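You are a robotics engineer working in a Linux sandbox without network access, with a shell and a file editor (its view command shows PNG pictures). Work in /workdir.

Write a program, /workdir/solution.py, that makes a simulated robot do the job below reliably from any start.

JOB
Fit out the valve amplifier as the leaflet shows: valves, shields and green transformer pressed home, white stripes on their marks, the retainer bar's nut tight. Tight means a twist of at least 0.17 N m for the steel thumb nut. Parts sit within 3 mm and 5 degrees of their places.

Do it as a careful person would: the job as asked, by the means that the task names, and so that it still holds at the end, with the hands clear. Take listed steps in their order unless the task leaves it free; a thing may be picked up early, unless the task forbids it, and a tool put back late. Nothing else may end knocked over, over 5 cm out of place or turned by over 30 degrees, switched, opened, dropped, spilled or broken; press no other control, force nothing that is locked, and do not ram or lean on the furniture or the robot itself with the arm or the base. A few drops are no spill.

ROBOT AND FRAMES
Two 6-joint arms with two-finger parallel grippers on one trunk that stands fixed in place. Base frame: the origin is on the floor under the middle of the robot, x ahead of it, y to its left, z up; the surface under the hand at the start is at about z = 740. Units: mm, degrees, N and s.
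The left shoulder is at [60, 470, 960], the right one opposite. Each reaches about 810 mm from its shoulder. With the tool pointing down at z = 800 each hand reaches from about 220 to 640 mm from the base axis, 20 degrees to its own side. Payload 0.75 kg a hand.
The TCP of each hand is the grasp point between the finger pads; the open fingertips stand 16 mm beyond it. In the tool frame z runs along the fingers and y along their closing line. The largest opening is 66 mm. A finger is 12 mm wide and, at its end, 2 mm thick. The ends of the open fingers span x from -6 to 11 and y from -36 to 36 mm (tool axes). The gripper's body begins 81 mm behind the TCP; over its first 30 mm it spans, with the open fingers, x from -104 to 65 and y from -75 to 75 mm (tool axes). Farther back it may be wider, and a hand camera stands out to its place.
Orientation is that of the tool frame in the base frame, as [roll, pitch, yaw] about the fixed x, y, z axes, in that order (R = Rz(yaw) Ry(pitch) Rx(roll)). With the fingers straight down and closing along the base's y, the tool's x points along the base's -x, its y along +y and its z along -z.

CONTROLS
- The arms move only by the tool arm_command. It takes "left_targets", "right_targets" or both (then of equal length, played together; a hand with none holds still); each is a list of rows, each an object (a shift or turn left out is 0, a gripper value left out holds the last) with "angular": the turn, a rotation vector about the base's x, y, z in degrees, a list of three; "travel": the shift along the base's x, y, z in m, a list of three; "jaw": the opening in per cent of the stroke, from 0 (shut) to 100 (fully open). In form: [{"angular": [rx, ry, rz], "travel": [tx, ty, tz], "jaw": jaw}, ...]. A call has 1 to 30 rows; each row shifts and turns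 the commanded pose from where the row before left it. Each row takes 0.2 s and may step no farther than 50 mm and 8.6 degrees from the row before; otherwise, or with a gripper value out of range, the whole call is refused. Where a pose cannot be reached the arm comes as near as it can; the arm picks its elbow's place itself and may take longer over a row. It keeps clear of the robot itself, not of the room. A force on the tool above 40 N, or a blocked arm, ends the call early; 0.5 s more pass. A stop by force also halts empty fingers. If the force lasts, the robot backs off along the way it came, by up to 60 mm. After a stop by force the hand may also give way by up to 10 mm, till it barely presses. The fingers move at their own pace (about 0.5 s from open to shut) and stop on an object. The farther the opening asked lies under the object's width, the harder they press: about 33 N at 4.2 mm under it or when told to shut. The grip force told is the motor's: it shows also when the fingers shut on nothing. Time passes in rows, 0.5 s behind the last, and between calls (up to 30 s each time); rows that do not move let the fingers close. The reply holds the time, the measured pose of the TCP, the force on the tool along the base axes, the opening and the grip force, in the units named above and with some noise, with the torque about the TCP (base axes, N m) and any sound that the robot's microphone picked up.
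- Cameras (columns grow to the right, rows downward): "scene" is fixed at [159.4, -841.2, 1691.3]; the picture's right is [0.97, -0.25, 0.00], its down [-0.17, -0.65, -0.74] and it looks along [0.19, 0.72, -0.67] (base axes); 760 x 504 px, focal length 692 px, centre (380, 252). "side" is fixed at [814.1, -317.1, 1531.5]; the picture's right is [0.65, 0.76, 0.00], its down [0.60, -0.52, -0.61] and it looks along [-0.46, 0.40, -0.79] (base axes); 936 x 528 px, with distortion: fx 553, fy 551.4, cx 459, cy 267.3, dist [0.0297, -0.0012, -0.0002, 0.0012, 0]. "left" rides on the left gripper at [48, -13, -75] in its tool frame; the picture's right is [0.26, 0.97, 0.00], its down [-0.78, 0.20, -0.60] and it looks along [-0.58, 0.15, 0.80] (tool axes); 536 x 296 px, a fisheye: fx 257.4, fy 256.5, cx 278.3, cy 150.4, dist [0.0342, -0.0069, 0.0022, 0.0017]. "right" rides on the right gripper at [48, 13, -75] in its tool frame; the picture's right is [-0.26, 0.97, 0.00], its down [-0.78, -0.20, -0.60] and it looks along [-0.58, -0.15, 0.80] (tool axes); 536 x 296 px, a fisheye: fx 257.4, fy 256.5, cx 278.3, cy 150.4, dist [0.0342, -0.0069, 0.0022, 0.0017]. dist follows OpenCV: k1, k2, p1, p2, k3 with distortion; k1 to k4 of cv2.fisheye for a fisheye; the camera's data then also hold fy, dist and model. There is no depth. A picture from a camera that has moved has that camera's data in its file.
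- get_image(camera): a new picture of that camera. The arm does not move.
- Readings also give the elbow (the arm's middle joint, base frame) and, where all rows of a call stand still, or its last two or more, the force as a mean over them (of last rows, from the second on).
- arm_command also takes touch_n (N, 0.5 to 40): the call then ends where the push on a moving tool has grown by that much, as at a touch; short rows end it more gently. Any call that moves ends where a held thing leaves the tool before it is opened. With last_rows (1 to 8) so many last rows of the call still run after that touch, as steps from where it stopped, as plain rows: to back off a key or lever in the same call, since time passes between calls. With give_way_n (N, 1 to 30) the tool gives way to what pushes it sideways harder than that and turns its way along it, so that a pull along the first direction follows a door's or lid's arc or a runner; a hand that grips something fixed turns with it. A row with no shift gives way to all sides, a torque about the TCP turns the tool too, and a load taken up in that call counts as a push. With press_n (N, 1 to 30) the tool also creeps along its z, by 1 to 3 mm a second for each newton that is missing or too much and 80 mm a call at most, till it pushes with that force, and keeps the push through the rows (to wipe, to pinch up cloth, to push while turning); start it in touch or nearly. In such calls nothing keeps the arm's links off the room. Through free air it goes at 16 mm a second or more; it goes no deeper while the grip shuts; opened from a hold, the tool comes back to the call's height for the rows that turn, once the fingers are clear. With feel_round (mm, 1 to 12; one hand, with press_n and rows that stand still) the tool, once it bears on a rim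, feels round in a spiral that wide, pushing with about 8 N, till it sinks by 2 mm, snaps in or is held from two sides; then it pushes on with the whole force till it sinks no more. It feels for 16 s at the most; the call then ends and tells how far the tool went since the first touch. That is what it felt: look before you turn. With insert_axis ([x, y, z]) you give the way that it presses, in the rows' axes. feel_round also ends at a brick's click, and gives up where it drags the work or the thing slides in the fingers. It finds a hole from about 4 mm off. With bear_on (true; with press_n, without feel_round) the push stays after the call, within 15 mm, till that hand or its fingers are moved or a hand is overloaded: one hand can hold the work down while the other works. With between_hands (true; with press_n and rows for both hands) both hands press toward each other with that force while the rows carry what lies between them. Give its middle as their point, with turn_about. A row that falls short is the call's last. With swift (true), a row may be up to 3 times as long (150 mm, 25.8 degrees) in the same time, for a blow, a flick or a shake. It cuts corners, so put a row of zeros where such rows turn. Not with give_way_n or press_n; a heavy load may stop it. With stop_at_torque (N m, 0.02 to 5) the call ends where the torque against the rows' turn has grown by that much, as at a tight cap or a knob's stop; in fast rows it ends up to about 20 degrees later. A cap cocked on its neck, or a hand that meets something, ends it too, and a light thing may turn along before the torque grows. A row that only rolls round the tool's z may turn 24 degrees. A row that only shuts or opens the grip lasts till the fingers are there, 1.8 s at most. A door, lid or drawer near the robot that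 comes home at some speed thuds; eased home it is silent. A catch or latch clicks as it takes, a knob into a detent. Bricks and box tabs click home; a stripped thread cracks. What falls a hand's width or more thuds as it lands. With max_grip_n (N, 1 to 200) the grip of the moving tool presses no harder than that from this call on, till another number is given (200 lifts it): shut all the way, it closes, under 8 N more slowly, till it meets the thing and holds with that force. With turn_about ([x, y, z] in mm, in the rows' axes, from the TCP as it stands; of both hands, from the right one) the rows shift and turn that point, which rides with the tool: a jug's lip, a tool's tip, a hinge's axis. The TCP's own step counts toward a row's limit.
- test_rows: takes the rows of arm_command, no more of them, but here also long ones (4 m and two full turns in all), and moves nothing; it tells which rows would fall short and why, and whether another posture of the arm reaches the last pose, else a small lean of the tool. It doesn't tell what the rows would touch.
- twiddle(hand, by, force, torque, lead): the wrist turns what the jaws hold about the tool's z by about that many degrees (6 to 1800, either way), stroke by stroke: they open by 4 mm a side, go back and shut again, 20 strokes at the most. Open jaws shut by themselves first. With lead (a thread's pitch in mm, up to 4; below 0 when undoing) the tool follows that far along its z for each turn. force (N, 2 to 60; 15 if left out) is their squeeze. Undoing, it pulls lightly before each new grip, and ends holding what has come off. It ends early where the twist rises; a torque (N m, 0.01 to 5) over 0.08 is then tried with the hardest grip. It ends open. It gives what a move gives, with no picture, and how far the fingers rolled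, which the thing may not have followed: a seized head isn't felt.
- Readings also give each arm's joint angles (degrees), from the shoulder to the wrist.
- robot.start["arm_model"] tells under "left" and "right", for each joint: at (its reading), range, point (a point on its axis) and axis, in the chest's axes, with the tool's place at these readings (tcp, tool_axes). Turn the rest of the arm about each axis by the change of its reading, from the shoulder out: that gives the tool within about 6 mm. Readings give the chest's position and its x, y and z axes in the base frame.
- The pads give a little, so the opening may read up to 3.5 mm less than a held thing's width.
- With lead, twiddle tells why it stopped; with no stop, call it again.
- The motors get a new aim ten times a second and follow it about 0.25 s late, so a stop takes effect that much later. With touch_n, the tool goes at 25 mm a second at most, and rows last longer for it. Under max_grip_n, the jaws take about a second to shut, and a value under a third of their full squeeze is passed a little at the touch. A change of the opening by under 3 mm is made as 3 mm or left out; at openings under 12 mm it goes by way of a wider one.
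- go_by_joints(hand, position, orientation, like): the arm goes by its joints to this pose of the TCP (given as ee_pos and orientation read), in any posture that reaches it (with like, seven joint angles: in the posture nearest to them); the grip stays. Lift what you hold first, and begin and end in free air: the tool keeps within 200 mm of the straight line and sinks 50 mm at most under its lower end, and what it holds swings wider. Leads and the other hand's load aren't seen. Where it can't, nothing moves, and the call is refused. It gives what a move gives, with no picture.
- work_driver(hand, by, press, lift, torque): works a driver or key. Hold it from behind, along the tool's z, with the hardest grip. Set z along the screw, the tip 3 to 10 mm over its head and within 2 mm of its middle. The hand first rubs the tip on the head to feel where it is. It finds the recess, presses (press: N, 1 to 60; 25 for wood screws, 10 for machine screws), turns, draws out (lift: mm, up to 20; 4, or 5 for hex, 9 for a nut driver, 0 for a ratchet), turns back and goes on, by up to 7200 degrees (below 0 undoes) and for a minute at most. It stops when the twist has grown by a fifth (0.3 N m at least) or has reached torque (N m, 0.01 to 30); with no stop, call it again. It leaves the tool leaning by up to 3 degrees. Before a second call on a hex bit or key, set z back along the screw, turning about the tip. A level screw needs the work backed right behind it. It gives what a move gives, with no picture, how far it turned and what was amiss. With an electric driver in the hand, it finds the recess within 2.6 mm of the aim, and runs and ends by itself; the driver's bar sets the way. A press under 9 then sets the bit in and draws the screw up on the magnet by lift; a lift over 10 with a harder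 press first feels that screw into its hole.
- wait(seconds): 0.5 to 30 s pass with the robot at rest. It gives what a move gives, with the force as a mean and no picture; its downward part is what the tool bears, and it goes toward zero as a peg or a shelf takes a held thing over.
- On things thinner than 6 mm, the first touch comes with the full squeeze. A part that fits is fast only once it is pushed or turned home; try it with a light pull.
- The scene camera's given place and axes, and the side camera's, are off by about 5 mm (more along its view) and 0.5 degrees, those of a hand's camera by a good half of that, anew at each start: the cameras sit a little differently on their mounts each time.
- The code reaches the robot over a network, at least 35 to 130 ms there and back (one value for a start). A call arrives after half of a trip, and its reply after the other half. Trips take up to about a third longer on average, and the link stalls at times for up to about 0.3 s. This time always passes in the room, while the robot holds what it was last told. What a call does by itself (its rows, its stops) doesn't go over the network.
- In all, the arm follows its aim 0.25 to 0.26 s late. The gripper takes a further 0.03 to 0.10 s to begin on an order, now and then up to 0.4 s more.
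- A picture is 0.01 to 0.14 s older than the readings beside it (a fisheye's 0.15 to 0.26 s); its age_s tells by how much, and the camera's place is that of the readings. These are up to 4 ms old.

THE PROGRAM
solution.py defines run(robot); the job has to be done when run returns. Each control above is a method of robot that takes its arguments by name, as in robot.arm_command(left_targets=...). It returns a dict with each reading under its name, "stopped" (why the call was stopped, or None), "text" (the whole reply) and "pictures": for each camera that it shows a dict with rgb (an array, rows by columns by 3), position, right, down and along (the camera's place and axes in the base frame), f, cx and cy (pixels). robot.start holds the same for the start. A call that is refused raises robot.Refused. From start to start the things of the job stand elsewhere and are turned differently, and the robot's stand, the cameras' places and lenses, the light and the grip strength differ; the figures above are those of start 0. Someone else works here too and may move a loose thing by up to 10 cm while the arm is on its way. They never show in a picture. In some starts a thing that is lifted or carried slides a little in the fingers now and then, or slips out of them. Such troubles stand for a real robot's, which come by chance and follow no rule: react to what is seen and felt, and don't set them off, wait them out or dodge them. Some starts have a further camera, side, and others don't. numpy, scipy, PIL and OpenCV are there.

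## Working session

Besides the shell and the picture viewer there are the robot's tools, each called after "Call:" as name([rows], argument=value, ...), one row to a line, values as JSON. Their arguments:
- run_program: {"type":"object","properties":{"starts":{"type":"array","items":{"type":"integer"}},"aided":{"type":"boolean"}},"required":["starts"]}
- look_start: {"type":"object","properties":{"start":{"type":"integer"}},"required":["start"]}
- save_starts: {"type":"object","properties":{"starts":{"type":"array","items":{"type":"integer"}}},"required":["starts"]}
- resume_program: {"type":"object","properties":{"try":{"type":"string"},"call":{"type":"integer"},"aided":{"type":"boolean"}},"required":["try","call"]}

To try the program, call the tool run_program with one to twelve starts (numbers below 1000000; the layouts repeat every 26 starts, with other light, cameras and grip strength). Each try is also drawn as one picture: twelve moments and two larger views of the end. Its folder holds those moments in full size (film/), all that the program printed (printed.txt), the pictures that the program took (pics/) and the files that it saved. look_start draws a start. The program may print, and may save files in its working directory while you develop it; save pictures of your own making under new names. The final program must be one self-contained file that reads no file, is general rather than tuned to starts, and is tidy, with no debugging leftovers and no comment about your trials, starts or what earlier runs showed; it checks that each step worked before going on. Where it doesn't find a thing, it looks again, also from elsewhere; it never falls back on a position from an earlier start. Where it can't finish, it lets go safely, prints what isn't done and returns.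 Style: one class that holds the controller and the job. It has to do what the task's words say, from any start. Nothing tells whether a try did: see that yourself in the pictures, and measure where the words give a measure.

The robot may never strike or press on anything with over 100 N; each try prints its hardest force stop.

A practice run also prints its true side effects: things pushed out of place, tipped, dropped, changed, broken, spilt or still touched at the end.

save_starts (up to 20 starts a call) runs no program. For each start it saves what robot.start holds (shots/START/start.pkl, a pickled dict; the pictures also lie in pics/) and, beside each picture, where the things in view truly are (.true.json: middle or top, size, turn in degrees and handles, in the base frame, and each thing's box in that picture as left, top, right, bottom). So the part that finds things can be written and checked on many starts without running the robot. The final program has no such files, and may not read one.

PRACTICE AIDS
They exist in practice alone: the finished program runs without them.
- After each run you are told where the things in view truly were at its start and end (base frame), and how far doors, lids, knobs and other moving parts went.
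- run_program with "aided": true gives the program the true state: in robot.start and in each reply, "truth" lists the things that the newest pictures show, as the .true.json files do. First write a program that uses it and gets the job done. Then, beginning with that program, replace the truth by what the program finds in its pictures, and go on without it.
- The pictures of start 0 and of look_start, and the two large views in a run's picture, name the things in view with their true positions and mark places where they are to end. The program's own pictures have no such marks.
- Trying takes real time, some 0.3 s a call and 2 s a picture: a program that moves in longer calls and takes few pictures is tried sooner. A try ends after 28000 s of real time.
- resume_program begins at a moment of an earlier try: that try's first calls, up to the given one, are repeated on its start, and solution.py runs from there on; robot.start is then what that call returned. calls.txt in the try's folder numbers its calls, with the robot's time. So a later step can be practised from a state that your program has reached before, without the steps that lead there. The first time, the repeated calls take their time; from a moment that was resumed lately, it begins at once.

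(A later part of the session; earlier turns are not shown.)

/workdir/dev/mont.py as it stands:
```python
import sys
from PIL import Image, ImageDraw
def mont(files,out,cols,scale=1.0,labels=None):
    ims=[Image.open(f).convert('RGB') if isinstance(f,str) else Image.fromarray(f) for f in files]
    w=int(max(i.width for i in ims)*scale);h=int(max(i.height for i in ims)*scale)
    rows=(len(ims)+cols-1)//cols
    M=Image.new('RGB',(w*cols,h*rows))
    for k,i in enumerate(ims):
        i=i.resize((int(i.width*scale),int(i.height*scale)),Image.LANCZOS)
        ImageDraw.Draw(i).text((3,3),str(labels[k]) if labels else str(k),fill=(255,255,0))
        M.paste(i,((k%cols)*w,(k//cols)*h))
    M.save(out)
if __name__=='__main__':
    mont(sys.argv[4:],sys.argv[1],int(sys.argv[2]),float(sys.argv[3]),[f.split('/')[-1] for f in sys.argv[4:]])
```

```bash
cd /workdir; cat src/35_parts.py
```

```text
    # ---------------------------------------------------------------- finding the parts

    @staticmethod
    def outline(kind, eye):
        """For each piece of a thing seen from `eye`: outline points, the ways along and out, and which are exposed."""
        ahead = unit(LOOKS[kind][0][0].mean(0) - eye)
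        aside = unit(np.cross(ahead, (0.01, 0.02, 1.0)))
        basis = np.column_stack([aside, np.cross(ahead, aside)])

        def flat(points):
            return (100.0 * (points - eye) @ basis / ((points - eye) @ ahead)[:, None]).astype(np.float32)

        hulls = [points[cv2.convexHull(flat(points), returnPoints=False)[:, 0]] for points, *_ in LOOKS[kind]]
        edges = []
        for hull, (_, name, count, _) in zip(hulls, LOOKS[kind]):
            loop = np.vstack([hull, hull[:1]])
            run = np.append(0.0, np.cumsum(np.linalg.norm(np.diff(flat(loop), axis=0), axis=1)))
            stops = (np.arange(count) + 0.5) * run[-1] / count
            points = np.column_stack([np.interp(stops, run, column) for column in loop.T])
            along = unit(np.diff(loop, axis=0))[np.searchsorted(run, stops) - 1]
            across = unit(np.cross(along, points - eye))
            across *= np.sign(np.sum(across * (points - hull.mean(0)), axis=1))[:, None]
            exposed = np.full(count, np.ptp(hull[:, 2]) > 0.1 or unit(eye - hull.mean(0))[2] > 0.25)
            for other, look in zip(hulls, LOOKS[kind]):
                if other is not hull and (look[1] == name == "-light" or look is LOOKS[kind][0] and look[1] == "edge" and name != "-edge"):
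                    exposed &= [cv2.pointPolygonTest(flat(other), spot, True) < 0.0 for spot in flat(points + 1.5 * across).tolist()]
            edges.append((points, along, across, exposed))
        return edges

    def showing(self, views, point):
        """The views that have a point near enough and within their open area."""
        return [view for view in views if np.linalg.norm(view.place - point) < 480.0 and self.sample(self.layer(view, "open"), self.project(view, point[None]))[0] > 0.99]

    def consensus(self, views, name, points, share=0.5):
        """A quantile of what the views show of a layer at each point; infinite where none sees it."""
        values = np.full((len(views),) + points.shape[:-1], np.inf, np.float32)
        for row, view in zip(values, views):
            pixels = self.project(view, points)
            seen = (self.sample(self.layer(view, "open"), pixels) > 0.99) & (np.linalg.norm(points - view.place, axis=-1) < 480.0)
            row[seen] = self.sample(self.layer(view, name), pixels[seen])
        values.sort(0)
        ranks = np.rint(share * np.maximum(np.isfinite(values).sum(0) - 1, 0)).astype(int)
        return np.take_along_axis(values, ranks[None], 0)[0]

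    def match(self, views, kind, feet, frames, grain, solids):
        """How clearly the outline of a thing shows in the views at each of these poses."""
        middle = UP * np.vstack([look[0] for look in LOOKS[kind]])[:, 2].max() / 2
        slopes = np.arange(-85.0, 90.0, 10.0) if kind not in ("bar", "rack") else np.full(18, 89.0)
        if kind not in self.outlines:
            self.outlines[kind] = [self.outline(kind, middle + 300.0 * spin(1, -slope)[:, 0]) for slope in slopes]
        middles = feet + frames @ middle
        total, weight = np.zeros(len(feet)), np.full(len(feet), 0.5)
        for view in views:
            far = np.linalg.norm(middles - view.place, axis=1)
            seen = np.flatnonzero((self.sample(self.layer(view, "open"), self.project(view, middles)) > 0.99) & (far < 480.0))
            seen = seen[self.in_sight(view.place, middles[seen], solids)]
            eyes = unit(np.einsum("ni,nij->nj", view.place - middles[seen], frames[seen]))
            bins = np.minimum(np.degrees(np.arcsin(eyes[:, 2])) // 10 + 9, 17).astype(int)
            facing = frames[seen] @ spin(2, bearing(eyes) * (slopes[0] < 0))
            score, count = np.zeros(len(seen)), np.zeros(len(seen))
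            for index, (_, name, _, _) in enumerate(LOOKS[kind]):
                points, _, across, exposed = (np.array(column)[:, ::2] for column in zip(*(edges[index] for edges in self.outlines[kind])))
                pairs = np.concatenate([points - grain * across, points + grain * across], 1)[bins]
                pixels = self.project(view, feet[seen, None] + pairs @ np.swapaxes(facing, 1, 2))
                step = self.step(view, name, *np.split(pixels, 2, 1)) - 0.05 * (name == "any")
                usable = exposed[bins] & np.logical_and(*np.split(self.sample(self.layer(view, "open"), pixels) > 0.99, 2, 1))
                score += np.sum(np.clip(step / 0.3, -1.0, 1.0) * usable, axis=1)
                count += usable.sum(1)
            trust = (300.0 / far[seen]) ** 2 / 25.0
            total[seen] += trust * score
            weight[seen] += trust * count
        return total / weight

    def fit(self, views, kind, foot, frame, spread, reaches=(5, 3, 2), pivot=0.0, solids=None, basis=np.eye(3)):
        """Fits a thing's pose to its edges, from a guess that may be off by `spread` (shifts along a basis, turns about a pivot)."""
        centre, pieces = foot + frame @ (pivot * UP if np.ndim(pivot) == 0 else pivot), np.eye(len(LOOKS[kind]))

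        def posed(values):
            turn = twist(basis @ values[3:6])
            return centre + basis @ values[:3] + turn @ (foot - centre), turn @ frame

        values, spread = np.zeros(6 + len(pieces)), np.append(spread, np.full(len(pieces), 0.5))
        for reach in reaches:
            place, axes = posed(values)
            tracks, swells, expected = [], [], 0
            for view in views:
                scale = view.focal[0] / np.linalg.norm(place + axes @ LOOKS[kind][0][0].mean(0) - view.place)
                for (points, along, across, exposed), (_, name, _, slack), piece in zip(self.outline(kind, (view.place - place) @ axes), LOOKS[kind], pieces):
                    spots, weight = place + points @ axes.T, 1.0 / np.hypot(1.0, 2.0 * slack * scale)
                    found, normals, clear, shown = self.trace(view, spots, (along @ axes.T, across @ axes.T), name, 0.035, reach + round(slack * scale))
                    if solids is not None:
                        exposed = exposed & self.in_sight(view.place, spots, solids)
                    if kind in STRIPES:
                        exposed = exposed & ((np.abs(bearing(points)) > 40.0) | (np.abs(along[:, 2]) < 0.7))
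                    use = clear & exposed
                    expected += np.sum(shown & exposed)
                    tracks.append((view, points[use], found[use], weight * normals[use]))
                    swells.append(np.tile(weight * scale * piece, (use.sum(), 1)))
            swells = np.vstack(swells)
            values, _, misses = self.adjust(lambda values: self.edge_misses(tracks, *posed(values)) + swells @ values[6:],
                                            values, 0.0 * values, spread / 2.0, 0.25 * reach, 2)
        foot, frame = posed(values)
        share = np.sum(np.abs(misses) < 1.0) / max(expected, 20)
        score = self.match(views, kind, foot[None], frame[None], 2.0 if len(views) > 2 else 1.5, () if solids is None else solids)[0] + share / 2
        return Record(foot=foot, frame=frame, share=share, score=score, change=values)

    @staticmethod
    def grid(xs, ys, height):
        return np.stack([*np.meshgrid(xs, ys, indexing="ij"), np.full((len(xs), len(ys)), height)], -1)

    def find_bench(self, views):
        """Finds the bay between the two tapes, the bench's front edge and the foot of the leaflet."""
        xs, ys = np.arange(200.0, 800.0, 3.0), self.amp[0][1] + np.arange(-480.0, 400.0, 2.0)
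        light = np.minimum(self.consensus(views, "light", self.grid(xs, ys, TABLE)), 2.0)
        ridge = np.clip(light - np.maximum(np.roll(light, 6, 1), np.roll(light, -6, 1)), 0.0, 0.2)[(xs > 290) & (xs < 650)].mean(0)
        pairs = np.interp(ys - BAY_HALF, ys, ridge) + np.interp(ys + BAY_HALF, ys, ridge)
        self.middle = ys[np.argmax(pairs * (np.abs(ys - self.amp[0][1]) < 170.0))]
        bay = light[:, np.abs(ys - self.middle) < 170.0]
        self.front = xs[np.argmax(np.mean(np.abs(bay - 1.0) < 0.22, axis=1) > 0.5)]
        paper = (np.mean(bay > 1.15, axis=1) > 0.3) & (xs > 600.0)
        self.back = xs[paper.argmax()] - 4.0 if paper.any() else 740.0

    def home_in(self, views, kind, foot, frame, step, count, solids):
        """The best match among the poses a few steps aside of this one; the nearer ones are preferred a little."""
        tell, steps = TELLTALES[kind][0], step * np.arange(-count, count + 1.0)
        turns = np.arange(-15.0, 16.0, 5.0) if frame[2, 2] < 0.7 else np.arange(-4.0, 5.0, 2.0) if kind == "bar" else np.zeros(1)
        frames = np.tile(spin(2, turns) @ frame, (len(steps) ** 2, 1, 1))
        shifts = np.repeat(self.grid(steps, steps, 0.0).reshape(-1, 3), len(turns), axis=0)
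        feet = foot + shifts + tell * (frame[:, 2] - frames[:, :, 2])
        best = np.argmax(self.match(views, kind, feet, frames, max(step, 2.0), solids) - 0.006 * np.linalg.norm(shifts, axis=1))
        return feet[best], frames[best]

    def cap_signs(self, views, foot, frame, solids):
        """Evidence that a lying small valve has its cap where this pose has it: that end is the darker one."""
        patch = self.grid(np.linspace(17.5, 22.0, 4), np.linspace(-5.0, 5.0, 5), 0.0).reshape(-1, 3) @ spin(2, bearing(frame[:, 2])).T
        middle, total = foot + SMALL_MIDDLE * frame[:, 2], 0.0
        for view in views:
            shades = []
            for points in (middle + patch, middle - patch):
                pixels = self.project(view, points)
                seen = (self.sample(self.layer(view, "open"), pixels) > 0.99) & self.in_sight(view.place, points, solids)
                shades += [np.log(np.median(self.sample(self.layer(view, "light"), pixels[seen])) + 0.1)] if seen.mean() > 0.6 else []
            trust = (1.0 - (unit(middle - view.place) @ frame[:, 2]) ** 2) ** 3 * min(200.0 / np.linalg.norm(middle - view.place), 1.5)
            total += trust * np.clip(shades[1] - shades[0], -0.4, 0.4) if len(shades) == 2 else 0.0
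        return total

    def refine(self, views, kind, foot, frame, step, count, spread, solids, sense=0.0):
        """A thing's pose and score from a guess that may be some steps off.

        One that lies is also tried end for end; `sense` is the evidence so far that it lies the guessed way round."""
        guesses, fits, lying = [(foot, frame, sense)], [], frame[2, 2] < 0.7
        if lying:
            guesses.append((foot + (2.0 * SMALL_MIDDLE if kind == "small" else SHAPES[kind].height + 5.0) * frame[:, 2], spin(2, 180.0) @ frame, -sense))
        for *guess, sense in guesses:
            fit = self.fit(views, kind, *self.home_in(views, kind, *guess, step, count, solids), spread, (3, 2), TELLTALES[kind][0], solids)
            fit.sense = sense + (self.cap_signs(views, fit.foot, fit.frame, solids) if lying and kind == "small" else 0.0)
            fits.append(fit)
        best = max(fits, key=lambda fit: fit.score + fit.sense)
        best.sense = best.sense + best.score - np.mean([fit.score + fit.sense for fit in fits])
        return best

    def new_part(self, kind, foot, frame, score, sense=0.0):
        part = Record(kind=kind, score=score, sense=sense, seat=None, home=None, others=None, doubt=GUESS, looked=np.zeros(360), moves=0, misses=0, tried=[], turned=0.0)
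        part.foot, part.frame, part.inside, part.gripped = foot, frame, (foot, frame), (foot, frame)
        part.solid = self.solid_of(kind, foot, frame) if kind in SHAPES else None
        return part

    def candidates(self, views, kind, xs, ys, lying, solids):
        """The best few poses of a kind of thing over a patch of the bench, standing or lying."""
        tell, name, least, grain = TELLTALES[kind]
        if lying:
            levels, frames = [TABLE + SHAPES[kind].radius], spin(2, np.arange(0.0, 360.0, 20.0)) @ spin(1, 90.0)
        else:
            levels = [TABLE + tell + lift for lift in {"bar": [12.0], "shield": [0.0], "nut": [0.0], "rack": [0.0]}.get(kind, [0.0, 12.5])]
            frames = spin(2, np.arange(0.0, 180.0, 6.0) if kind in ("bar", "rack") else np.zeros(1))
        step = grain * (1.5 if lying else 1.0)
        cells = np.array([self.grid(np.arange(*xs, step), np.arange(*ys, step), level) for level in levels])
        values = np.nan_to_num(self.consensus(views, name.lstrip("-"), cells), posinf=float(name[0] == "-"))
        if name[0] == "-":
            values = np.minimum(ndimage.grey_closing(values, (1, 13, 13)), 1.0 if kind in ("small", "large") else 1.3) - values
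        elif kind in ("bar", "rack"):
            values = ndimage.uniform_filter(values, (1, 7, 7))
        cells = cells[(values > least) & (np.minimum(self.distance(cells, solids), self.beside(cells)) > (6.0 if lying else 0.0))]
        frames = np.tile(frames, (len(cells), 1, 1))
        cells = np.repeat(cells, len(frames) // max(len(cells), 1), axis=0)
        feet = cells - tell * frames[:, :, 2]
        scores, found = self.match(views, kind, feet, frames, grain, solids), []
        while len(found) < 3 + 2 * COUNTS.get(kind, 0) and scores.max(initial=0.0) > 0.12:
            best = scores.argmax()
            scores[np.hypot(*(cells - cells[best]).T[:2]) < 6.0 * grain] = 0.0
            how = (4, (3, 3, 2, 2, 2, 5)) if lying else (2, (8, 8, 8, 0.2, 0.2, 8))
            fit = self.refine(self.showing(views, cells[best]), kind, feet[best], frames[best], step / 2.5, *how, solids)
            found.append(self.new_part(kind, fit.foot, fit.frame, fit.score, fit.sense))
        return found

    def find_parts(self, views, xs, ys):
        """Adds the parts that are still unaccounted for, as far as they show on this patch of the bench."""
        for kind in ("bar", "green", "large", "shield", "small", "nut"):
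            missing = COUNTS[kind] - sum(part.kind == kind for part in self.parts)
            if not missing:
                continue
            solids = self.solids()
            found = self.candidates(views, kind, xs, ys, False, solids)
            if kind == "small" or kind in ("green", "large") and sum(part.score > 0.9 for part in found) < missing:
                found += self.candidates(views, kind, xs, ys, True, solids)
            for part in sorted(found, key=lambda part: -part.score):
                axis = part.foot + np.linspace(0.45, 0.9, 5)[:, None] * SHAPES[kind].height * part.frame[:, 2]
                apart = self.distance(axis, self.solids()).min() > min(SHAPES[kind].radius, 12.0) - (8.0 if self.lies(part) else 4.0)
                if missing and apart and part.score > (0.7 if kind == "nut" else 0.55):
                    self.parts.append(part)
                    missing -= 1
            for view in views:
                view.layers = {name: view.layers[name] for name in ("open", "grey") if name in view.layers}

    def find_fixtures(self, views):
        """Finds the rack, and how high the things of the neighbouring bays stand."""
        racks = self.candidates(views, "rack", (self.front + 50.0, self.back - 50.0), (self.middle - 220.0, self.middle + 220.0), False, self.amp_solids())
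        for rack in sorted((rack for rack in racks if rack.score > 0.55), key=lambda rack: -rack.score)[:1]:
            self.fixtures.append(np.array([*rack.foot[:2], bearing(rack.frame[:, 0]), 105.0, 55.0, 0.0, TABLE + 22.0]))
        xs, ys, zs = (FIELD_LOW[axis] + FIELD_STEP * np.arange(FIELD_SIZE[axis]) for axis in range(3))
        beside = np.abs(np.abs(ys - self.middle) - BAY_HALF - 110.0) < 90.0
        taken = np.zeros(FIELD_SIZE, bool)
        taken[:, beside, 0] = ((xs > self.front + 10.0) & (xs < self.back))[:, None]
        for level in np.flatnonzero(zs < TABLE + 110.0)[1:]:
            cells = self.grid(xs, ys[beside], zs[level])[taken[:, beside, level - 1]]
            stays = np.zeros(taken[:, beside, level].shape, bool)
            stays[taken[:, beside, level - 1]] = self.consensus(views, "vivid", cells, 0.2) > 0.3
            taken[:, beside, level] = ndimage.binary_opening(stays, np.ones((3, 3)))
        taken[..., 0] = False
        self.field = (ndimage.distance_transform_edt(~taken) * FIELD_STEP - FIELD_STEP / 2).astype(np.float32)

    def beside(self, points):
        """From each point to the things of the neighbouring bays."""
        cells = np.clip(np.rint((points - FIELD_LOW) / FIELD_STEP), 0, np.array(FIELD_SIZE) - 1).astype(np.int16)
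        return self.field[cells[..., 0], cells[..., 1], cells[..., 2]]

    def stripe_signs(self, views, kind, foot, frame, solids):
        """For each degree round a keyed part's own axes: how much it looks like the stripe, and how well it is seen."""
        angles = np.arange(360.0)
        total, weight = np.zeros(360), np.zeros(360)
        for view in views:
            for radii, heights, flank, square in STRIPES[kind]:
                points = foot + (np.array(radii)[..., None] * compass(angles)[:, None] + np.array(heights)[..., None] * UP) @ frame.T
                normals = (compass(angles) if np.ndim(heights) else np.tile(UP, (360, 1))) @ frame.T
                pixels, middles = self.project(view, points), points.mean(1)
                facing = np.sum(normals * unit((view.place - middles) @ (np.eye(3) - np.ndim(heights) * np.outer(frame[:, 2], frame[:, 2]))), axis=1)
                shade = self.sample(self.layer(view, "white" if kind == "large" else "green"), pixels) * (1.0 if kind == "large" else -1.0)
                inside = ndimage.uniform_filter1d(shade, 7, axis=0, mode="wrap")
                ridge = np.quantile(inside - np.maximum(np.roll(shade, flank, 0), np.roll(shade, -flank, 0)), 0.35, axis=1)
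                width = np.linalg.norm(np.roll(pixels, 6, 0) - np.roll(pixels, -6, 0), axis=2).mean(1)
                seen = (self.sample(self.layer(view, "open"), pixels).min(1) > 0.99) & (facing > square) & self.in_sight(view.place, middles, solids, 2.5)
                trust = seen * np.clip(width / 6.0 - 0.25, 0.0, 1.0) * np.clip(np.linalg.norm(pixels[:, 0] - pixels[:, -1], axis=1) / 12.0, 0.0, 1.0)
                total += trust * np.clip(ridge, -0.05, 0.3)
                weight += trust
        return total, weight
```

```bash
cd /workdir; for s in 41 48 51; do echo "== $s"; grep -n "did not go\|====" runs/052_start$s/printed.txt | cut -c1-150 | grep -B1 "did not go"; done; cat dev/tr5.py; cat dev/e18.py
```

```text
== 41
51:  #147 next_move(0) ==== large (0.0, 41.0): large at [657.,-317.,740.] right merit 5.0 lean 45 head -50 h 74 aside None t 259
63:  advance raised: the large valve did not go into its socket
64:large valve: the large valve did not go into its socket
75:  advance raised: the large valve did not go into its socket
76:large valve: the large valve did not go into its socket
== 48
139:  #335 next_move(0) ==== large (0.0, 41.0): large at [469.,-96.,751.] left merit 8.8 lean 40 head -72 h 59 aside None t 512
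153:  advance raised: the large valve did not go into its socket
154:large valve: the large valve did not go into its socket
164:  advance raised: the large valve did not go into its socket
165:large valve: the large valve did not go into its socket
== 51
143:  #374 next_move(0) ==== small (-26.0, -41.0): small at [326.,-185.,739.] right merit 8.6 lean 30 head 4 h 43 aside None t 573
154:  advance raised: the small valve did not go into its socket
155:small valve: the small valve did not go into its socket
170:  #442 next_move(0) ==== small (-78.0, -41.0): small at [319.,-108.,740.] left merit 10.3 lean 25 head -36 h 43 aside None t 655
181:  advance raised: the small valve did not go into its socket
182:small valve: the small valve did not go into its socket
192:  advance raised: the small valve did not go into its socket
193:small valve: the small valve did not go into its socket
from lib import *
import re
run=sys.argv[1]; a,b=int(sys.argv[2]),int(sys.argv[3])
D=[(n,int(c)) for n,c in re.findall(r'dump (\S+) call (\d+)',open(f'/workdir/runs/{run}/printed.txt').read())]
name=next(n for n,c in D if c>=b); F,d=get(f'/workdir/runs/{run}/{name}.pkl'); print(name)
V=[v for v in d['views']]; ins=None; amp=None
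imgs=[e for e in d['log'] if e[1]=='get_image']
for (n,_,kw,r),v in zip(imgs,V):
    if n<=a and getattr(v,'held',None): ins=((v.held[1]-v.tool[0])@v.tool[1], v.tool[1].T@v.held[2]); tag=v.tag
    if n<=a and getattr(v,'amp',None): amp=v.amp
print('view',tag); f=lambda v,n=1:' '.join(f'%6.{n}f'%x for x in v)
for n,name,kw,r in d['log']:
    if n>b or n<a: continue
    if name=='get_image':
        T=r.get('truth') or []; print(n,'image',[(t['name'][:7],t['centre'],t['tilt']) for t in T if t['centre'][2]>815 and 'ampl' not in t['name']]); continue
    side='left' if 'left_targets' in kw else 'right'; arm=F.arms[side]
    F.take_readings(r); P,A=F.tool_pose(arm); rows=kw.get(arm.side+'_targets',[]); foot=P+A@ins[0]
    q=min([s for v in SOCKETS.values() for s in v]+[POST],key=lambda s:np.linalg.norm(F.on_amp(*s,DECK,amp)[:2]-foot[:2])); R=spin(2,bearing(A[:,1])-90)
    rel=(foot-F.on_amp(*q,RIM,amp))@R; up=(A@ins[1])[:,2]-amp[1][:,2]
    print(n,side[0],'%2d'%len(rows),'cmd',f(sum(np.array(x['travel'])*1000 for x in rows)@R),'| foot',f(rel),'tilt',f(np.degrees(up@R)[:2]),'| Fz %5.1f'%r[side+'_force'][2],'| tq/k',f(tq_of(F,arm)/STIFFNESS,2),'gap',arm.gap,*[l for l in r['text'].split('\n') if 'heard' in l], (r['stopped'] or '')[:30])
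def checkpoint(robot):
    import glob, re
    t = robot.start['t']; best = None
    for p in sorted(glob.glob(f'/workdir/runs/*_start{here()}/printed.txt'), reverse=True):
        for name, call, tt in re.findall(r'dump (\S+) call (\d+) t (\S+)', open(p).read()):
            if abs(float(tt) - t) < .051: return load(robot, os.path.dirname(p) + f'/{name}.pkl')
def run(robot):
    watch(); t0 = time.time()
    if robot.start['t'] > 1:
        F, d = checkpoint(robot); upgrade(F)
        if not F.parts: F.take_stock(d['views'])
        if not F.failures: F.failures = dict.fromkeys(d['steps'], 0)
        F.failures = dict.fromkeys(F.failures, 0)
        del d
    else:
        F = Fitter(Spy(robot)); Log.quiet = True; views = F.survey(); dump(F, 'survey', views=views); Log.quiet = False; Log.views = []
        F.take_stock(views); del views
    try:
        F.work()
    except Exception:
        traceback.print_exc()
    dump(F, f'm{Log.k}', views=Log.views)
    F.withdraw()
    print('END', {k: v for k, v in F.failures.items() if v}, 'left', [s for s in F.failures if not F.filled(*s)], 'real %.0f cpu %.0f' % (time.time() - t0, time.process_time()))
```

```bash
cd /workdir/dev; cat harness.py; cat lib.py ed.py build.py
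```

```text
import pickle, time, traceback, os
np.set_printoptions(precision=2, suppress=True, linewidth=170)
class Spy:
    def __init__(s, robot, first=0):
        s.r = robot; s.start = robot.start; s.Refused = robot.Refused; s.n = first; s.log = []; s.trace = None; s.truth = robot.start.get('truth')
    def __getattr__(s, name):
        def call(**kw):
            o = getattr(s.r, name)(**kw); s.n += 1
            if 'heard' in o.get('text', ''): print('   HEARD', s.n, [l for l in o['text'].split('\n') if 'heard' in l])
            if o.get('stopped') and 'torque' not in o['stopped']: print('   STOPPED', s.n, o['stopped'][:90])
            if s.trace and name == 'arm_command': s.trace(o)
            if o.get('truth'): s.truth = o['truth']
            s.log.append((s.n, name, kw, {k: v for k, v in o.items() if k != 'pictures'}))
            return o
        return call
def slim(F, views):
    for v in views:
        v.layers = {}
def dump(F, name, **extra):
    d = {k: v for k, v in F.__dict__.items() if k != 'robot'}
    class P(pickle.Pickler):
        def reducer_override(self, o):
            if type(o) is Record and hasattr(o, 'layers'):
                st = dict(o.__dict__); st['layers'] = {}; st['rgb'] = np.clip(o.rgb, 0, 255).astype(np.uint8)
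                return Record, (), st
            return NotImplemented
    P(open(name + '.pkl', 'wb')).dump(dict(state=d, call=F.robot.n, log=F.robot.log, **extra)); F.robot.log = []
    print('dump', name, 'call', F.robot.n, 't', F.reply['t'])
def load(robot, path):
    d = pickle.load(open(path, 'rb')); F = Fitter.__new__(Fitter); F.__dict__.update(d['state']); F.robot = Spy(robot, d['call'])
    F.outlines = {}
    if not hasattr(F, 'field'): F.field = np.full(FIELD_SIZE, 99.0, np.float32)
    for a in F.arms.values():
        if not hasattr(a, 'aim'): a.aim = a.joints + a.lead; a.slid = np.zeros(6)
    for v in list(d.get('views', [])) + [s.view for s in F.sightings]:
        if v.rgb is not None: v.rgb = np.clip(np.rint(v.rgb), 0, 255).astype(np.uint8)
    return F, d
def truth_things(s):
    import glob, json
    th = {}
    for f in glob.glob(f'/workdir/shots/{s%26}/pics/*.true.json'):
        for t in json.load(open(f))['things']: th[(t['name'], tuple(t['centre']))] = t
    return list(th.values())
def from_truth(F, s):
    th = truth_things(s); a = [t for t in th if t['name'] == 'valve amplifier'][0]
    off = F.on_amp(0, 1, DECK)[:2] - a['centre'][:2]; F.parts = []; F.fixtures = []; F.body = F.body_cloud(); F.back = 680.
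    for t in th:
        k = {'large valve': 'large', 'small valve': 'small', 'green transformer': 'green', 'valve shield': 'shield', 'steel thumb nut': 'nut', 'retainer bar': 'bar'}.get(t['name'])
        c = np.array(t['centre'], float) + [*off, 0]; z = t['size']
        if k and k != 'bar': F.parts.append(Record(kind=k, c=c, t=t, solid=np.array([*c[:2], 0, 0, 0, z[0] / 2 if t['tilt'] < 45 else 30, t['foot_top_z'][1]])))
        elif k: F.parts.append(Record(kind=k, c=c, t=t, solid=np.array([*c[:2], t['yaw'], z[0] / 2, z[1] / 2, 0, t['foot_top_z'][1]])))
        elif t['name'] != 'valve amplifier': F.fixtures.append(np.array([*c[:2], t['yaw'], z[0] / 2, z[1] / 2, 0, t['foot_top_z'][1]]))
def recal(F):
    old = F.sightings; F.sightings = []
    for g in old: F.add_sighting(F.sight_amp(g.view, F.amp, (4, 2), (4, 2, 1.5)))
    F.calibrate(); F.calibrate()
def near(F, x, y): return min(F.parts, key=lambda p: np.hypot(p.c[0] - x, p.c[1] - y))
def closeup(F, arm, target, turn, lean, dist, off=22):
    target = np.array(target, float); axes = attitude(bearing(target - arm.shoulder) + turn, lean)
    for d in np.arange(dist, 300, 8.):
        place = target - axes @ (d * np.array([-np.sin(np.radians(off)), 0, np.cos(np.radians(off))]) + (48, 0, -75))
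        if F.inverse(arm, place, axes)[1] < 580 and F.clearance(arm, place, axes, arm.gap, F.solids(arm.holds), arm.holds and arm.holds.cloud) > 12:
            return F.joints_for(arm, place, axes)
def show(F, arm, tag=''):
    p, A = F.tool_pose(arm); r = F.reply; s = arm.side
    extra = [l for l in r['text'].split('\n') if not any(k in l for k in ('_ee_pos', '_orientation', '_force', '_torque', '_gripper', 'joint angles', '_elbow', 'chest', 'mean force', 'joints allow', 'stopped in')) and not l.startswith('t:')]
    print(f'{tag:10s} #{F.robot.n} t{r["t"]:.1f} pad', p + A @ PAD, 'lean %.1f roll %.1f head %.1f' % (np.degrees(np.arccos(-A[2, 2])), np.degrees(A[2, 1]), bearing(A[:, 1]) - 90), 'F', np.array(r[s + '_force']), 'tq %.1f %.1f Tz %.2f Tt %.2f' % (*tq_of(F, arm)[1:3], r[s + '_torque'][2], r[s + '_torque'] @ A[:, 2]), 'gap', arm.gap, r[s + '_gripper_force'], r['stopped'] or '', ' | '.join(extra))
def at(point, axes): return np.array(point, float) - axes @ PAD, axes
def lead_for(F, arm, force, point, joints=None):
    joints = arm.joints if joints is None else joints
    _, _, pts, dirs = F.forward(arm, joints + F.offsets(arm, joints))
    tq = np.sum(dirs * np.cross(point - pts, force), axis=1) / 1000
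    return tq / STIFFNESS + np.clip(tq / STIFFNESS * 3, -FRICTION, FRICTION)
def tru(F, name):
    F.robot.get_image(camera='side')
    c = min((F.tool_pose(a)[0] for a in F.arms.values()), key=lambda p: p[2])
    for t in sorted([t for t in F.robot.truth if name in t['name']], key=lambda t: np.linalg.norm(t['centre'] - c))[:1]: print('   truth', t['name'], t['centre'], t['yaw'], t['tilt'], t['foot_top_z'])
def cloud_for(arm, F, c, r, z0, z1):
    p, A = F.tool_pose(arm); pts = np.vstack([F.circle((c[0], c[1], z), r, 8)[0] for z in np.linspace(z0, z1, 5)]); return (pts - p) @ A
def slopes_of(F, arm, point):
    _, _, pts, dirs = F.forward(arm, arm.joints + F.offsets(arm, arm.joints))
    return np.radians(np.cross(dirs, point - pts).T)
def fine_change(F, arm, point, shift):
    S = slopes_of(F, arm, point) * (1, 1, 0, 1, 1, 0)
    return np.linalg.solve(S.T @ S + np.diag([0.05, 0.05, 1, 0.2, 0.05, 1]), S.T @ shift)
def bear(F, arm, point, base, force):
    tq = np.degrees(slopes_of(F, arm, point)).T @ (-UP * force) / 1000
    return base + tq / STIFFNESS + FRICTION * (0, 1, 0, 0, 0, 0)
def true_of(F, name, c):
    F.robot.get_image(camera='side')
    return sorted([t for t in F.robot.truth if name in t['name']], key=lambda t: np.linalg.norm(np.array(t['centre'][:2]) - c[:2]))[0]
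def xpick(F, arm, p, heading, lean, h, gap, views, r):
    c = p.c[:2]; A = attitude(heading, lean); foot, top = p.t['foot_top_z']
    F.travel(arm, F.joints_for(arm, *at([*c, top + 30], A))); F.set_jaw(arm, gap)
    F.move(arm, *at([*c, foot + h], A)); F.settle(arm, PAD, np.array([*c, foot + h])); show(F, arm, 'at'); views.append(F.look(arm))
    F.set_jaw(arm, 0); show(F, arm, 'shut'); views.append(F.look(arm))
    p.cloud = cloud_for(arm, F, c, r, foot, top); arm.holds = p; h = F.spot(arm)[2] - foot
    F.move(arm, *at([*c, foot + h + 60], A)); show(F, arm, 'up'); views.append(F.look(arm))
    return h
def xseek(F, arm, s, G, drop=2.5, calls=8, force=2.5, grow=1.2, r0=1.0):
    base = arm.joints + fine_change(F, arm, s, G - F.spot(arm) - 2.5 * UP)
    F.send(arm, [bear(F, arm, s, base, 1.5)], rest=2); out = [F.spot(arm) - G]; k = 0
    while F.spot(arm)[2] > G[2] - drop and k < calls:
        aims = []
        for u in np.arange(4 * k, 4 * k + 4) + 1:
            ch = fine_change(F, arm, s, (r0 + u / 12 * grow) * compass(np.array(u * 30.)))
            aims.append(bear(F, arm, s, base, force) + ch + np.sign(ch) * FRICTION * (1, 0, 0, 1, 1, 0) * .7)
        F.send(arm, aims); k += 1; out.append(F.spot(arm) - G)
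    print('   seek', *[o.round(1) for o in out])
def xpress(F, arm, s, name, forces=(4, 8, 12, 15, 18, 21, 24, 27, 30)):
    base = arm.joints.copy()
    for f in forces:
        F.send(arm, [bear(F, arm, s, base, f)], rest=2); show(F, arm, f'f{f}')
        if 'heard' in F.reply['text'] or F.reply['stopped']: break
    tru(F, name)
    F.send(arm, [arm.joints], rest=2); show(F, arm, 'relax')
def parts_from_truth(F):
    for p in F.parts:
        t = p.t; p.frame = spin(2, t['yaw']); p.foot = np.array([*p.c[:2], t['foot_top_z'][0]]); p.solid = F.solid_of(p.kind, p.foot, p.frame); p.home = None
def xmove(F, p, foot, frame, views, skip=()):
    so = F.solids(p); src = F.grip_tables(p.kind, p.foot, p.frame, so)
    so2 = F.solids(p, *skip); so2 = so2[(np.hypot(*(so2[:, :2] - foot[:2]).T) > 2) | (so2[:, 6] < 803) | (p.kind == 'bar')]
    dst = F.grip_tables(p.kind, foot, frame, so2); m = F.best_move(src, dst); arm = m.arm; sh = SHAPES[p.kind]
    i, j = m.source.merit[m.index].argmax(), m.target.merit[m.index].argmax()
    P, A = m.source.places[m.index][i], m.source.axes[m.index][i]; P2, A2 = m.target.places[m.index][j], m.target.axes[m.index][j]
    print(p.kind, arm.side, 'merit %.1f' % m.merit, sh.grips[m.index[0]], LEANS[m.index[1]], bearing(A[:, 1]) - 90, bearing(A2[:, 1]) - 90)
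    pad = np.array([PAD[0], 0, sh.depth])
    F.travel(arm, F.joints_for(arm, *F.raised(arm, F.joints_for(arm, P, A), P[2] + sh.height - sh.grips[m.index[0]][1] + 30))); F.set_jaw(arm, 2 * sh.radius + 16); views.append(F.look(arm))
    F.move(arm, P + 6 * UP, A); F.settle(arm, pad, P + A @ pad); show(F, arm, 'at'); views.append(F.look(arm))
    F.set_jaw(arm, 0); show(F, arm, 'shut'); views.append(F.look(arm))
    P, A1 = F.tool_pose(arm); p.cloud = (p.foot + F.cloud_of(p.kind) @ p.frame.T - P) @ A1; arm.holds = p
    p.infoot = (p.foot - P) @ A1; p.infoot[1] = 0
    F.move(arm, *F.raised(arm, arm.joints, P[2] + 50)); views.append(F.look(arm))
    return arm, A2
def xhover(F, arm, p, goal, A, views, name, up=25):
    F.travel(arm, F.joints_for(arm, goal + up * UP - A @ p.infoot, A), rest=2); views.append(F.look(arm))
    F.move(arm, goal + 4 * UP - A @ p.infoot, A); F.settle(arm, p.infoot, goal + 3 * UP, 0.4); show(F, arm, 'near'); views.append(F.look(arm)); tru(F, name)
    return F.spot(arm) - 3 * UP
def xdone(F, arm, p, foot, frame, views, name):
    F.set_jaw(arm, 2 * SHAPES[p.kind].radius + 12); arm.holds = None; p.foot, p.frame = foot, frame; p.solid = F.solid_of(p.kind, foot, frame); views.append(F.look(arm))
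    F.move(arm, *F.raised(arm, arm.joints, p.solid[6] + 40)); tru(F, name); views.append(F.look(arm))
def orbit(F, arm, centre, angle, step=5., rise=0., start=None):
    joints = arm.joints if start is None else start; P, A = F.tool_pose(arm, joints); path = []
    n = int(abs(angle) / step) + 1
    for u in np.arange(1, n + 1) / n:
        R = spin(2, angle * u); joints = F.joints_for(arm, centre + R @ (P - centre) + UP * rise * u, R @ A, joints); path.append(joints)
    return path
def xset(F, arm, p, foot, A, views, name):
    G = xhover(F, arm, p, foot, A, views, name)
    for k in range(4):
        pass; show(F, arm, 'down')
        if F.spot(arm)[2] < G[2] + .7: break
    tru(F, name); F.send(arm, [arm.joints]); xdone(F, arm, p, foot, np.eye(3), views, name)
def xinsert(F, arm, p, q, A, views, name, press=True):
    s = F.on_amp(*q, RIM + 1); G = xhover(F, arm, p, s, A, views, name)
    xseek(F, arm, s, G); show(F, arm, 'sought'); tru(F, name); views.append(F.look(arm))
    if press: xpress(F, arm, s, name)

def tracer(F, arm):
    def t(o):
        keep = (arm.joints, F.reply); F.take_readings(o); show(F, arm, '  .'); arm.joints, F.reply = keep
    F.robot.trace = t

def tq_of(F, arm):
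    P, A, pts, dirs = F.forward(arm, arm.joints); r = F.reply
    return -np.sum(dirs * (np.array(r[arm.side + '_torque']) + np.cross(P - 200 * A[:, 2] - pts, r[arm.side + '_force']) / 1000), 1)


def fmt(x, n=1): return np.array2string(np.round(np.asarray(x, float), n), separator=',').replace(' ', '')
class Log:
    depth = 0; views = []; quiet = False; nut = False; k = 0; cap = 6; fit = Record(share=0., change=np.zeros(6))
def watch():
    def hook(name, after, before=None):
        f = getattr(Fitter, name)
        def g(self, *a, **k):
            n = getattr(self.robot, 'n', 0); st = before(self, *a, **k) if before else None
            try: r = f(self, *a, **k)
            except Trouble as e: print(f'  {name} raised: {e}'); raise
            m = after(self, r, st, *a, **k)
            if m and not Log.quiet: print(f'  #{self.robot.n} {name}({self.robot.n - n}) {m}')
            return r
        setattr(Fitter, name, g)
    def look(F, r, st, arm): Log.views.append(r); r.tag = len(Log.views) - 1; r.held = None
    hook('look', look)
    def nm(F, r, st, kind, spot):
        if r.merit < -90: return f'==== {kind} {spot}: {r.part.kind} at {fmt(r.part.foot, 0)} NO MOVE'
        ax = r.part.frame.T @ r.axes
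        return f'==== {kind} {spot}: {r.part.kind} at {fmt(r.part.foot, 0)} {r.arm.side} merit {r.merit:.1f} lean {np.degrees(np.arctan2(np.cross(ax[:, 1], UP) @ ax[:, 2], -ax[2, 2])):.0f} head {bearing(r.axes[:, 1]) - 90:.0f} h {((r.place + r.axes @ PAD - r.part.foot) @ r.part.frame)[2]:.0f} aside {r.aside and fmt(r.aside[0], 0)} t {F.reply["t"]:.0f}'
    hook('next_move', nm)
    def cf(F, r, st, part, views, steps):
        views[-1].held = (part.kind, part.foot, part.frame)
        return f'v{views[-1].tag} score {part.score:.2f} moved {fmt(part.foot - st)} z {part.foot[2]:.1f} tilt {fmt(np.degrees(part.frame[:2, 2]))}'
    hook('confirm', cf, lambda F, part, views, steps: part.foot)
    def fit(F, r, st, *a, **k): Log.fit0 = getattr(Log, 'fit', r); Log.fit = r
    hook('fit', fit)
    def ins(F, r, st, arm, carried=True):
        p = arm.holds; r.held = (p.kind, p.foot, p.frame)
        return f'v{r.tag} share {Log.fit0.share:.2f}/{Log.fit.share:.2f} change {fmt((Log.fit0 if carried else Log.fit).change[:5])} gap {arm.gap}' + (f' SLIP {fmt(p.gripped[0] - st[0])}' if p.gripped is not st else '')
    hook('inspect', ins, lambda F, arm, *a: arm.holds.gripped)
    hook('read_stripe', lambda F, r, st, part, *a: part.kind in STRIPES and f'doubt {part.doubt:.1f} dir {bearing(part.frame[:, 0]):.1f} true {tdir(F, part)}')
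    def sa(F, r, st, *a, **k): Log.sight = r
    hook('sight_amp', sa)
    def sg(F, r, st, views):
        r = views[-1].amp = views[-1].arm.amp
        return f'fit {Log.fit.share:.2f} share {Log.sight.share:.2f} n {Log.sight.count} off {fmt(r[0] - F.amp[0])} {fmt(untwist(r[1] @ F.amp[1].T))}' + err(F, views[-1].arm, r)
    def err(F, arm, amp):
        p = arm.holds; T = F.robot.truth
        if not T or not p: return ''
        a = [t for t in T if t['name'] == 'valve amplifier']; foot, frame = F.held_pose(arm); c = foot + frame[:, 2] * SHAPES[p.kind].height / 2
        q = sorted([t for t in T if NAMES[p.kind].split()[0] in t['name']], key=lambda t: np.linalg.norm(t['centre'] - c))
        if not a or not q: return ''
        a, q = a[0], q[0]; tr = spin(2, -a['yaw']) @ (np.array(q['centre']) - [*a['centre'][:2], DECK]) + (0, 1, 0); es = (c - amp[0]) @ amp[1]
        return f' | true-est (tool x,y,z) {fmt((amp[1] @ (tr - es)) @ spin(2, bearing(F.tool_pose(arm)[1][:, 1]) - 90))} tilt {q["tilt"]} est {fmt(np.degrees((amp[1].T @ frame)[:2, 2]))}'
    hook('sight_again', sg)
    def se(F, r, st, arm, point, goal, within=1.2, height=1.8):
        m = F.spot(arm, point) - goal
        if np.hypot(*m[:2]) > within or abs(m[2]) > height: return 'MISS ' + fmt(m)
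    hook('settle', se)
    hook('touch_down', lambda F, r, st, arm, point, goal, *a: fmt(F.spot(arm, point) - goal))
    hook('regrip', lambda F, r, st, arm, foot, frame, angle: f'{angle:.0f} gap {arm.gap}')
    hook('aim_over', lambda F, r, st, arm, point, goal: fmt(F.spot(arm, point) - goal))
    hook('seek', lambda F, r, st, arm, point, goal, *a: f'{r} {fmt(F.spot(arm, point) - goal)}')
    hook('hop', lambda F, r, st, arm, point, goal, *a: f'{r} {fmt(F.spot(arm, point) - goal)}')
    hook('lower', lambda F, r, st, arm, point, goal, *a: not r and f'{r} {fmt(F.spot(arm, point) - goal)}')
    hook('press', lambda F, r, st, arm, goal: f'{bool(arm.holds.home)} {fmt(F.spot(arm, arm.holds.inside[0]) - goal)} turn {F.turn_of(arm, arm.holds, F.home_pose(arm.holds.kind, arm.holds.seat, arm.amp)[1]):.1f} from {st:.1f}', lambda F, arm, goal: F.turn_of(arm, arm.holds, F.home_pose(arm.holds.kind, arm.holds.seat, arm.amp)[1]))
    def sw(F, r, st, arm, foot, frame, angle, **k):
        m = f'{angle:.1f} turn {F.turn_of(arm, arm.holds, frame):.1f} off {fmt(F.spot(arm, arm.holds.inside[0]) - foot)} Tz {F.reply[arm.side + "_torque"][2]:.2f}'
        if arm.holds.kind == 'nut' and F.robot.truth and Log.nut:
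            F.robot.get_image(camera='side'); m += ' ' + ' '.join(f"{t['name'][:9]} {fmt(t['centre'], 0)} {t['yaw']}" for t in F.robot.truth if t['name'][:5] in ('steel', 'retai') or 'valve ampl' in t['name']) + ' large ' + str([t['centre'][2] for t in F.robot.truth if 'large' in t['name']])
        return m
    hook('swivel', sw)
    def pre(F, kind, spot):
        if sum(F.failures.values()) > Log.cap: raise RuntimeError('cap')
        dump(F, f'm{Log.k}', views=Log.views); Log.views = []; Log.k += 1
    def state(F, r, st, kind, spot):
        return 'state ' + ' '.join(f"{t['name'][:2] + t['name'].split()[-1][:2]}:{t['centre'][2]:.0f}" + (f"/{t['yaw']:.0f}" if t['name'][:2] in ('la', 'gr', 're') or 'ampl' in t['name'] else '') + (f"~{t['tilt']}" if t['tilt'] else '') for t in F.robot.truth or [] if t['centre'][2] > 815 and t['name'][:5] in ('large', 'small', 'green', 'valve', 'retai', 'steel'))
    hook('advance', state, pre)
    hook('look_again', lambda F, r, st: ' '.join(f'{p.kind}{fmt(p.foot, 0)}{p.score:.2f}' for p in F.loose()))
    hook('take_stock', lambda F, r, st, views: ' '.join(f'{p.kind}{fmt(p.foot, 0)}{p.score:.2f}' for p in F.loose()))
    def sm(F, r, st, part):
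        Log.views[-1].held = (part.kind, Log.fit.foot, Log.fit.frame); a = [t['yaw'] for t in F.robot.truth or [] if 'ampl' in t['name']]; q = tdir(F, part)
        return f'{r:.1f} fit {Log.fit.share:.2f} true {wrap(q[0] + 90 - a[0]) if a and q else None}'
    hook('stripe_miss', sm)
    hook('lookout', lambda F, r, st, part: f'{part.kind} {r.arm.side} score {r.score:.2f}')
    sus = Fitter.suspect
    Fitter.suspect = staticmethod(lambda parts: (print('   SUSPECTS', [(p.kind, p.seat) for p in parts]), sus(parts)))
    hook('stroke', lambda F, r, st, arm, foot, frame, angle: r and f'STOP {F.reply["stopped"]} turned {wrap(F.turn_of(arm, arm.holds, frame) - st):.0f} ' + sw(F, r, st, arm, foot, frame, angle), lambda F, arm, foot, frame, angle: F.turn_of(arm, arm.holds, frame))
def tdir(F, p):
    q = sorted([t for t in F.robot.truth or [] if NAMES[p.kind].split()[0] in t['name']], key=lambda t: np.linalg.norm(t['centre'] - p.foot - 30 * UP))
    return q and (wrap(q[0]['yaw'] - 90), q[0]['tilt'])
def upgrade(F):
    for k, v in dict(lost=[], rounds=0, failures={}).items(): F.__dict__.setdefault(k, v)
    F.pops = []
    for p in F.parts:
        if not hasattr(p, 'doubt'): p.doubt = 5. if p.stripe_known else np.inf
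        p.doubt = min(p.doubt, GUESS)
        for k, v in dict(seat=p.home, others=None, turned=0., tried=[], merit=0., sense=0.3).items(): p.__dict__.setdefault(k, v)
    for a in F.arms.values():
        a.__dict__.setdefault('amp', F.amp)
        if not hasattr(a, 'view'): a.view = [s.view for s in F.sightings if s.view.arm is a][-1]
def here():
    return int(os.getcwd().split('start')[-1].split('_')[0])
import sys,os,pickle,time,json,glob
sys.path.insert(0,os.path.dirname(os.path.abspath(__file__)))
import build
open('/tmp/core_%d.py'%os.getpid(),'w').write(build.core())
exec(compile(build.core(),'/tmp/core_%d.py'%os.getpid(),'exec'))
from mont import mont
np.set_printoptions(precision=2, suppress=True, linewidth=170)
class Fake:
    Refused=Exception
    def __init__(s,start): s.start=start
def things(s):
    th={}
    for f in glob.glob(f'/workdir/shots/{s%26}/pics/*.true.json'):
        for t in json.load(open(f))['things']: th[(t['name'],tuple(t['centre']))]=t
    return list(th.values())
def draw(view,pts,col=(0,255,255),im=None,k=3):
    if im is None: im=cv2.resize(np.clip(view.rgb,0,255).astype(np.uint8),None,fx=k,fy=k,interpolation=cv2.INTER_CUBIC)
    for p in np.reshape(pts,(-1,2)):
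        if np.all(np.abs(p)<5000): cv2.circle(im,tuple(np.rint((p+.5)*k-.5).astype(int).tolist()),1,col,-1)
    return im
exec(open(os.path.dirname(os.path.abspath(__file__))+'/harness.py').read())
def get(path):
    F,d=load(Fake({}),path); return F,d
def slab(views,O,U,W,ur,vr,res,grid=10,gamma=.65):
    uu,vv=np.meshgrid(np.arange(*ur,res),np.arange(vr[1],vr[0],-res)); P=np.array(O,float)+uu[...,None]*U+vv[...,None]*W; ims=[]
    for v in views:
        uv=Fitter.project(v,P).astype(np.float32); ims.append(cv2.remap(v.rgb,uv[...,0],uv[...,1],cv2.INTER_CUBIC))
    im=(255*np.clip(np.median(ims,0)/255,0,1)**gamma).astype(np.uint8).copy()
    if not grid: return im
    for g in range(int(np.ceil(ur[0]/grid))*grid,int(ur[1]),grid):
        x=int(round((g-ur[0])/res)); cv2.putText(im,str(g),(x-8,12),0,.3,(0,255,255))
        for g2 in range(int(np.ceil(vr[0]/grid))*grid,int(vr[1]),grid): cv2.circle(im,(x,int(round((vr[1]-g2)/res))),1,(0,255,255),-1)
    for g in range(int(np.ceil(vr[0]/grid))*grid,int(vr[1]),grid): cv2.putText(im,str(g),(1,int(round((vr[1]-g)/res))+3),0,.3,(0,255,255))
    return im
def sideview(v,P,w,zr,res,z0=740,**k):
    d=np.r_[P[:2],0]-v.place; U=unit(np.array([d[1],-d[0],0])); return slab([v],[P[0],P[1],z0],U,UP,(-w,w),zr,res,**k)
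def save(im,path='/tmp/m.png'): cv2.imwrite(path,np.ascontiguousarray(im[...,::-1]))

KIND={'large valve': 'large', 'small valve': 'small', 'green transformer': 'green', 'valve shield': 'shield', 'steel thumb nut': 'nut', 'retainer bar': 'bar', 'valve rack':'rack','wooden rest':'rest'}
SURV=sorted(glob.glob('/workdir/runs/03[12]_start*/survey.pkl'),key=lambda p:int(p.split('start')[1].split('/')[0]))
def sno(p): return int(p.split('start')[1].split('/')[0])
def truth_in(F,s):
    th=things(s); a=[t for t in th if t['name']=='valve amplifier'][0]; dy=wrap(bearing(F.amp[1][:,0])-a['yaw']); R=spin(2,dy*.5); out=[]
    for t in th:
        if t['name'] in KIND:
            c=F.on_amp(0,1,0)*(1,1,0)+R@(np.array(t['centre'],float)-[*a['centre'][:2],0]); out.append(Record(kind=KIND[t['name']],c=c,t=t))
    return out
def overlay(v,kind,foot,frame,k=4,pad=14,gamma=.7,pose=None):
    place=v.place
    E=Fitter.outline(kind,(place-foot)@frame); uv=np.vstack([Fitter.project(v,foot+p[x]@frame.T) for p,_,_,x in E])
    im=cv2.resize((255*np.clip(v.rgb/235,0,1)**gamma).astype(np.uint8),None,fx=k,fy=k,interpolation=cv2.INTER_CUBIC); draw(v,uv,(255,0,255),im,k)
    a=np.clip(uv.min(0)-pad,0,None).astype(int)*k; b=np.clip(uv.max(0)+pad,20,None).astype(int)*k
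    return im[min(a[1],im.shape[0]-8):b[1],min(a[0],im.shape[1]-8):b[0]]
def crops(F,V,c,n=5,half=55,size=260):
    c=np.array(c,float); L=[]
    for v in V:
        uv=F.project(v,c[None]); 
        if F.sample(F.layer(v,'open'),uv)[0]>.99: L.append((np.linalg.norm(c-v.place),v))
    out=[]
    for d,v in sorted(L,key=lambda e:e[0])[:n]:
        e=unit(c-v.place); U=unit(np.cross(e,[1,0,0.01])); W=np.cross(U,e)
        out.append(slab([Record(**{**v.__dict__,'rgb':v.rgb.astype(np.float32)})],c,U,W,(-half,half),(-half,half),2*half/size,grid=0,gamma=.75))
    return out
def sub(path, old, new):
    path='/workdir/'+path; s=open(path).read(); assert s.count(old)==1, (path, s.count(old), old); open(path,'w').write(s.replace(old,new,1))
def fn(path, name, new):
    """replace a whole method"""
    import re
    path='/workdir/'+path; s=open(path).read()
    m=re.search(r'^(    @staticmethod\n)?    def '+name+r'\(.*?(?=^    def |^    @static|^    # ---|\Z)', s, re.S|re.M); assert m, name
    tail='\n' if m.end()<len(s) and new.strip() else ''
    open(path,'w').write(s[:m.start()]+(new.strip('\n')+'\n' if new.strip() else '')+tail+s[m.end():])
import glob,sys,os
root=os.path.dirname(os.path.abspath(__file__))+'/..'
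def core(): return ''.join(open(f).read() for f in sorted(glob.glob(root+'/src/[0-8]*.py')))
if __name__=='__main__':
    tail=open(root+'/dev/harness.py').read()+''.join(open(f).read() for f in sys.argv[1:]) if len(sys.argv)>1 else open(root+'/src/99_run.py').read()
    open(root+'/solution.py','w').write(core().rstrip()+'\n\n\n'+tail)
    compile(open(root+'/solution.py').read(),'solution.py','exec')
```

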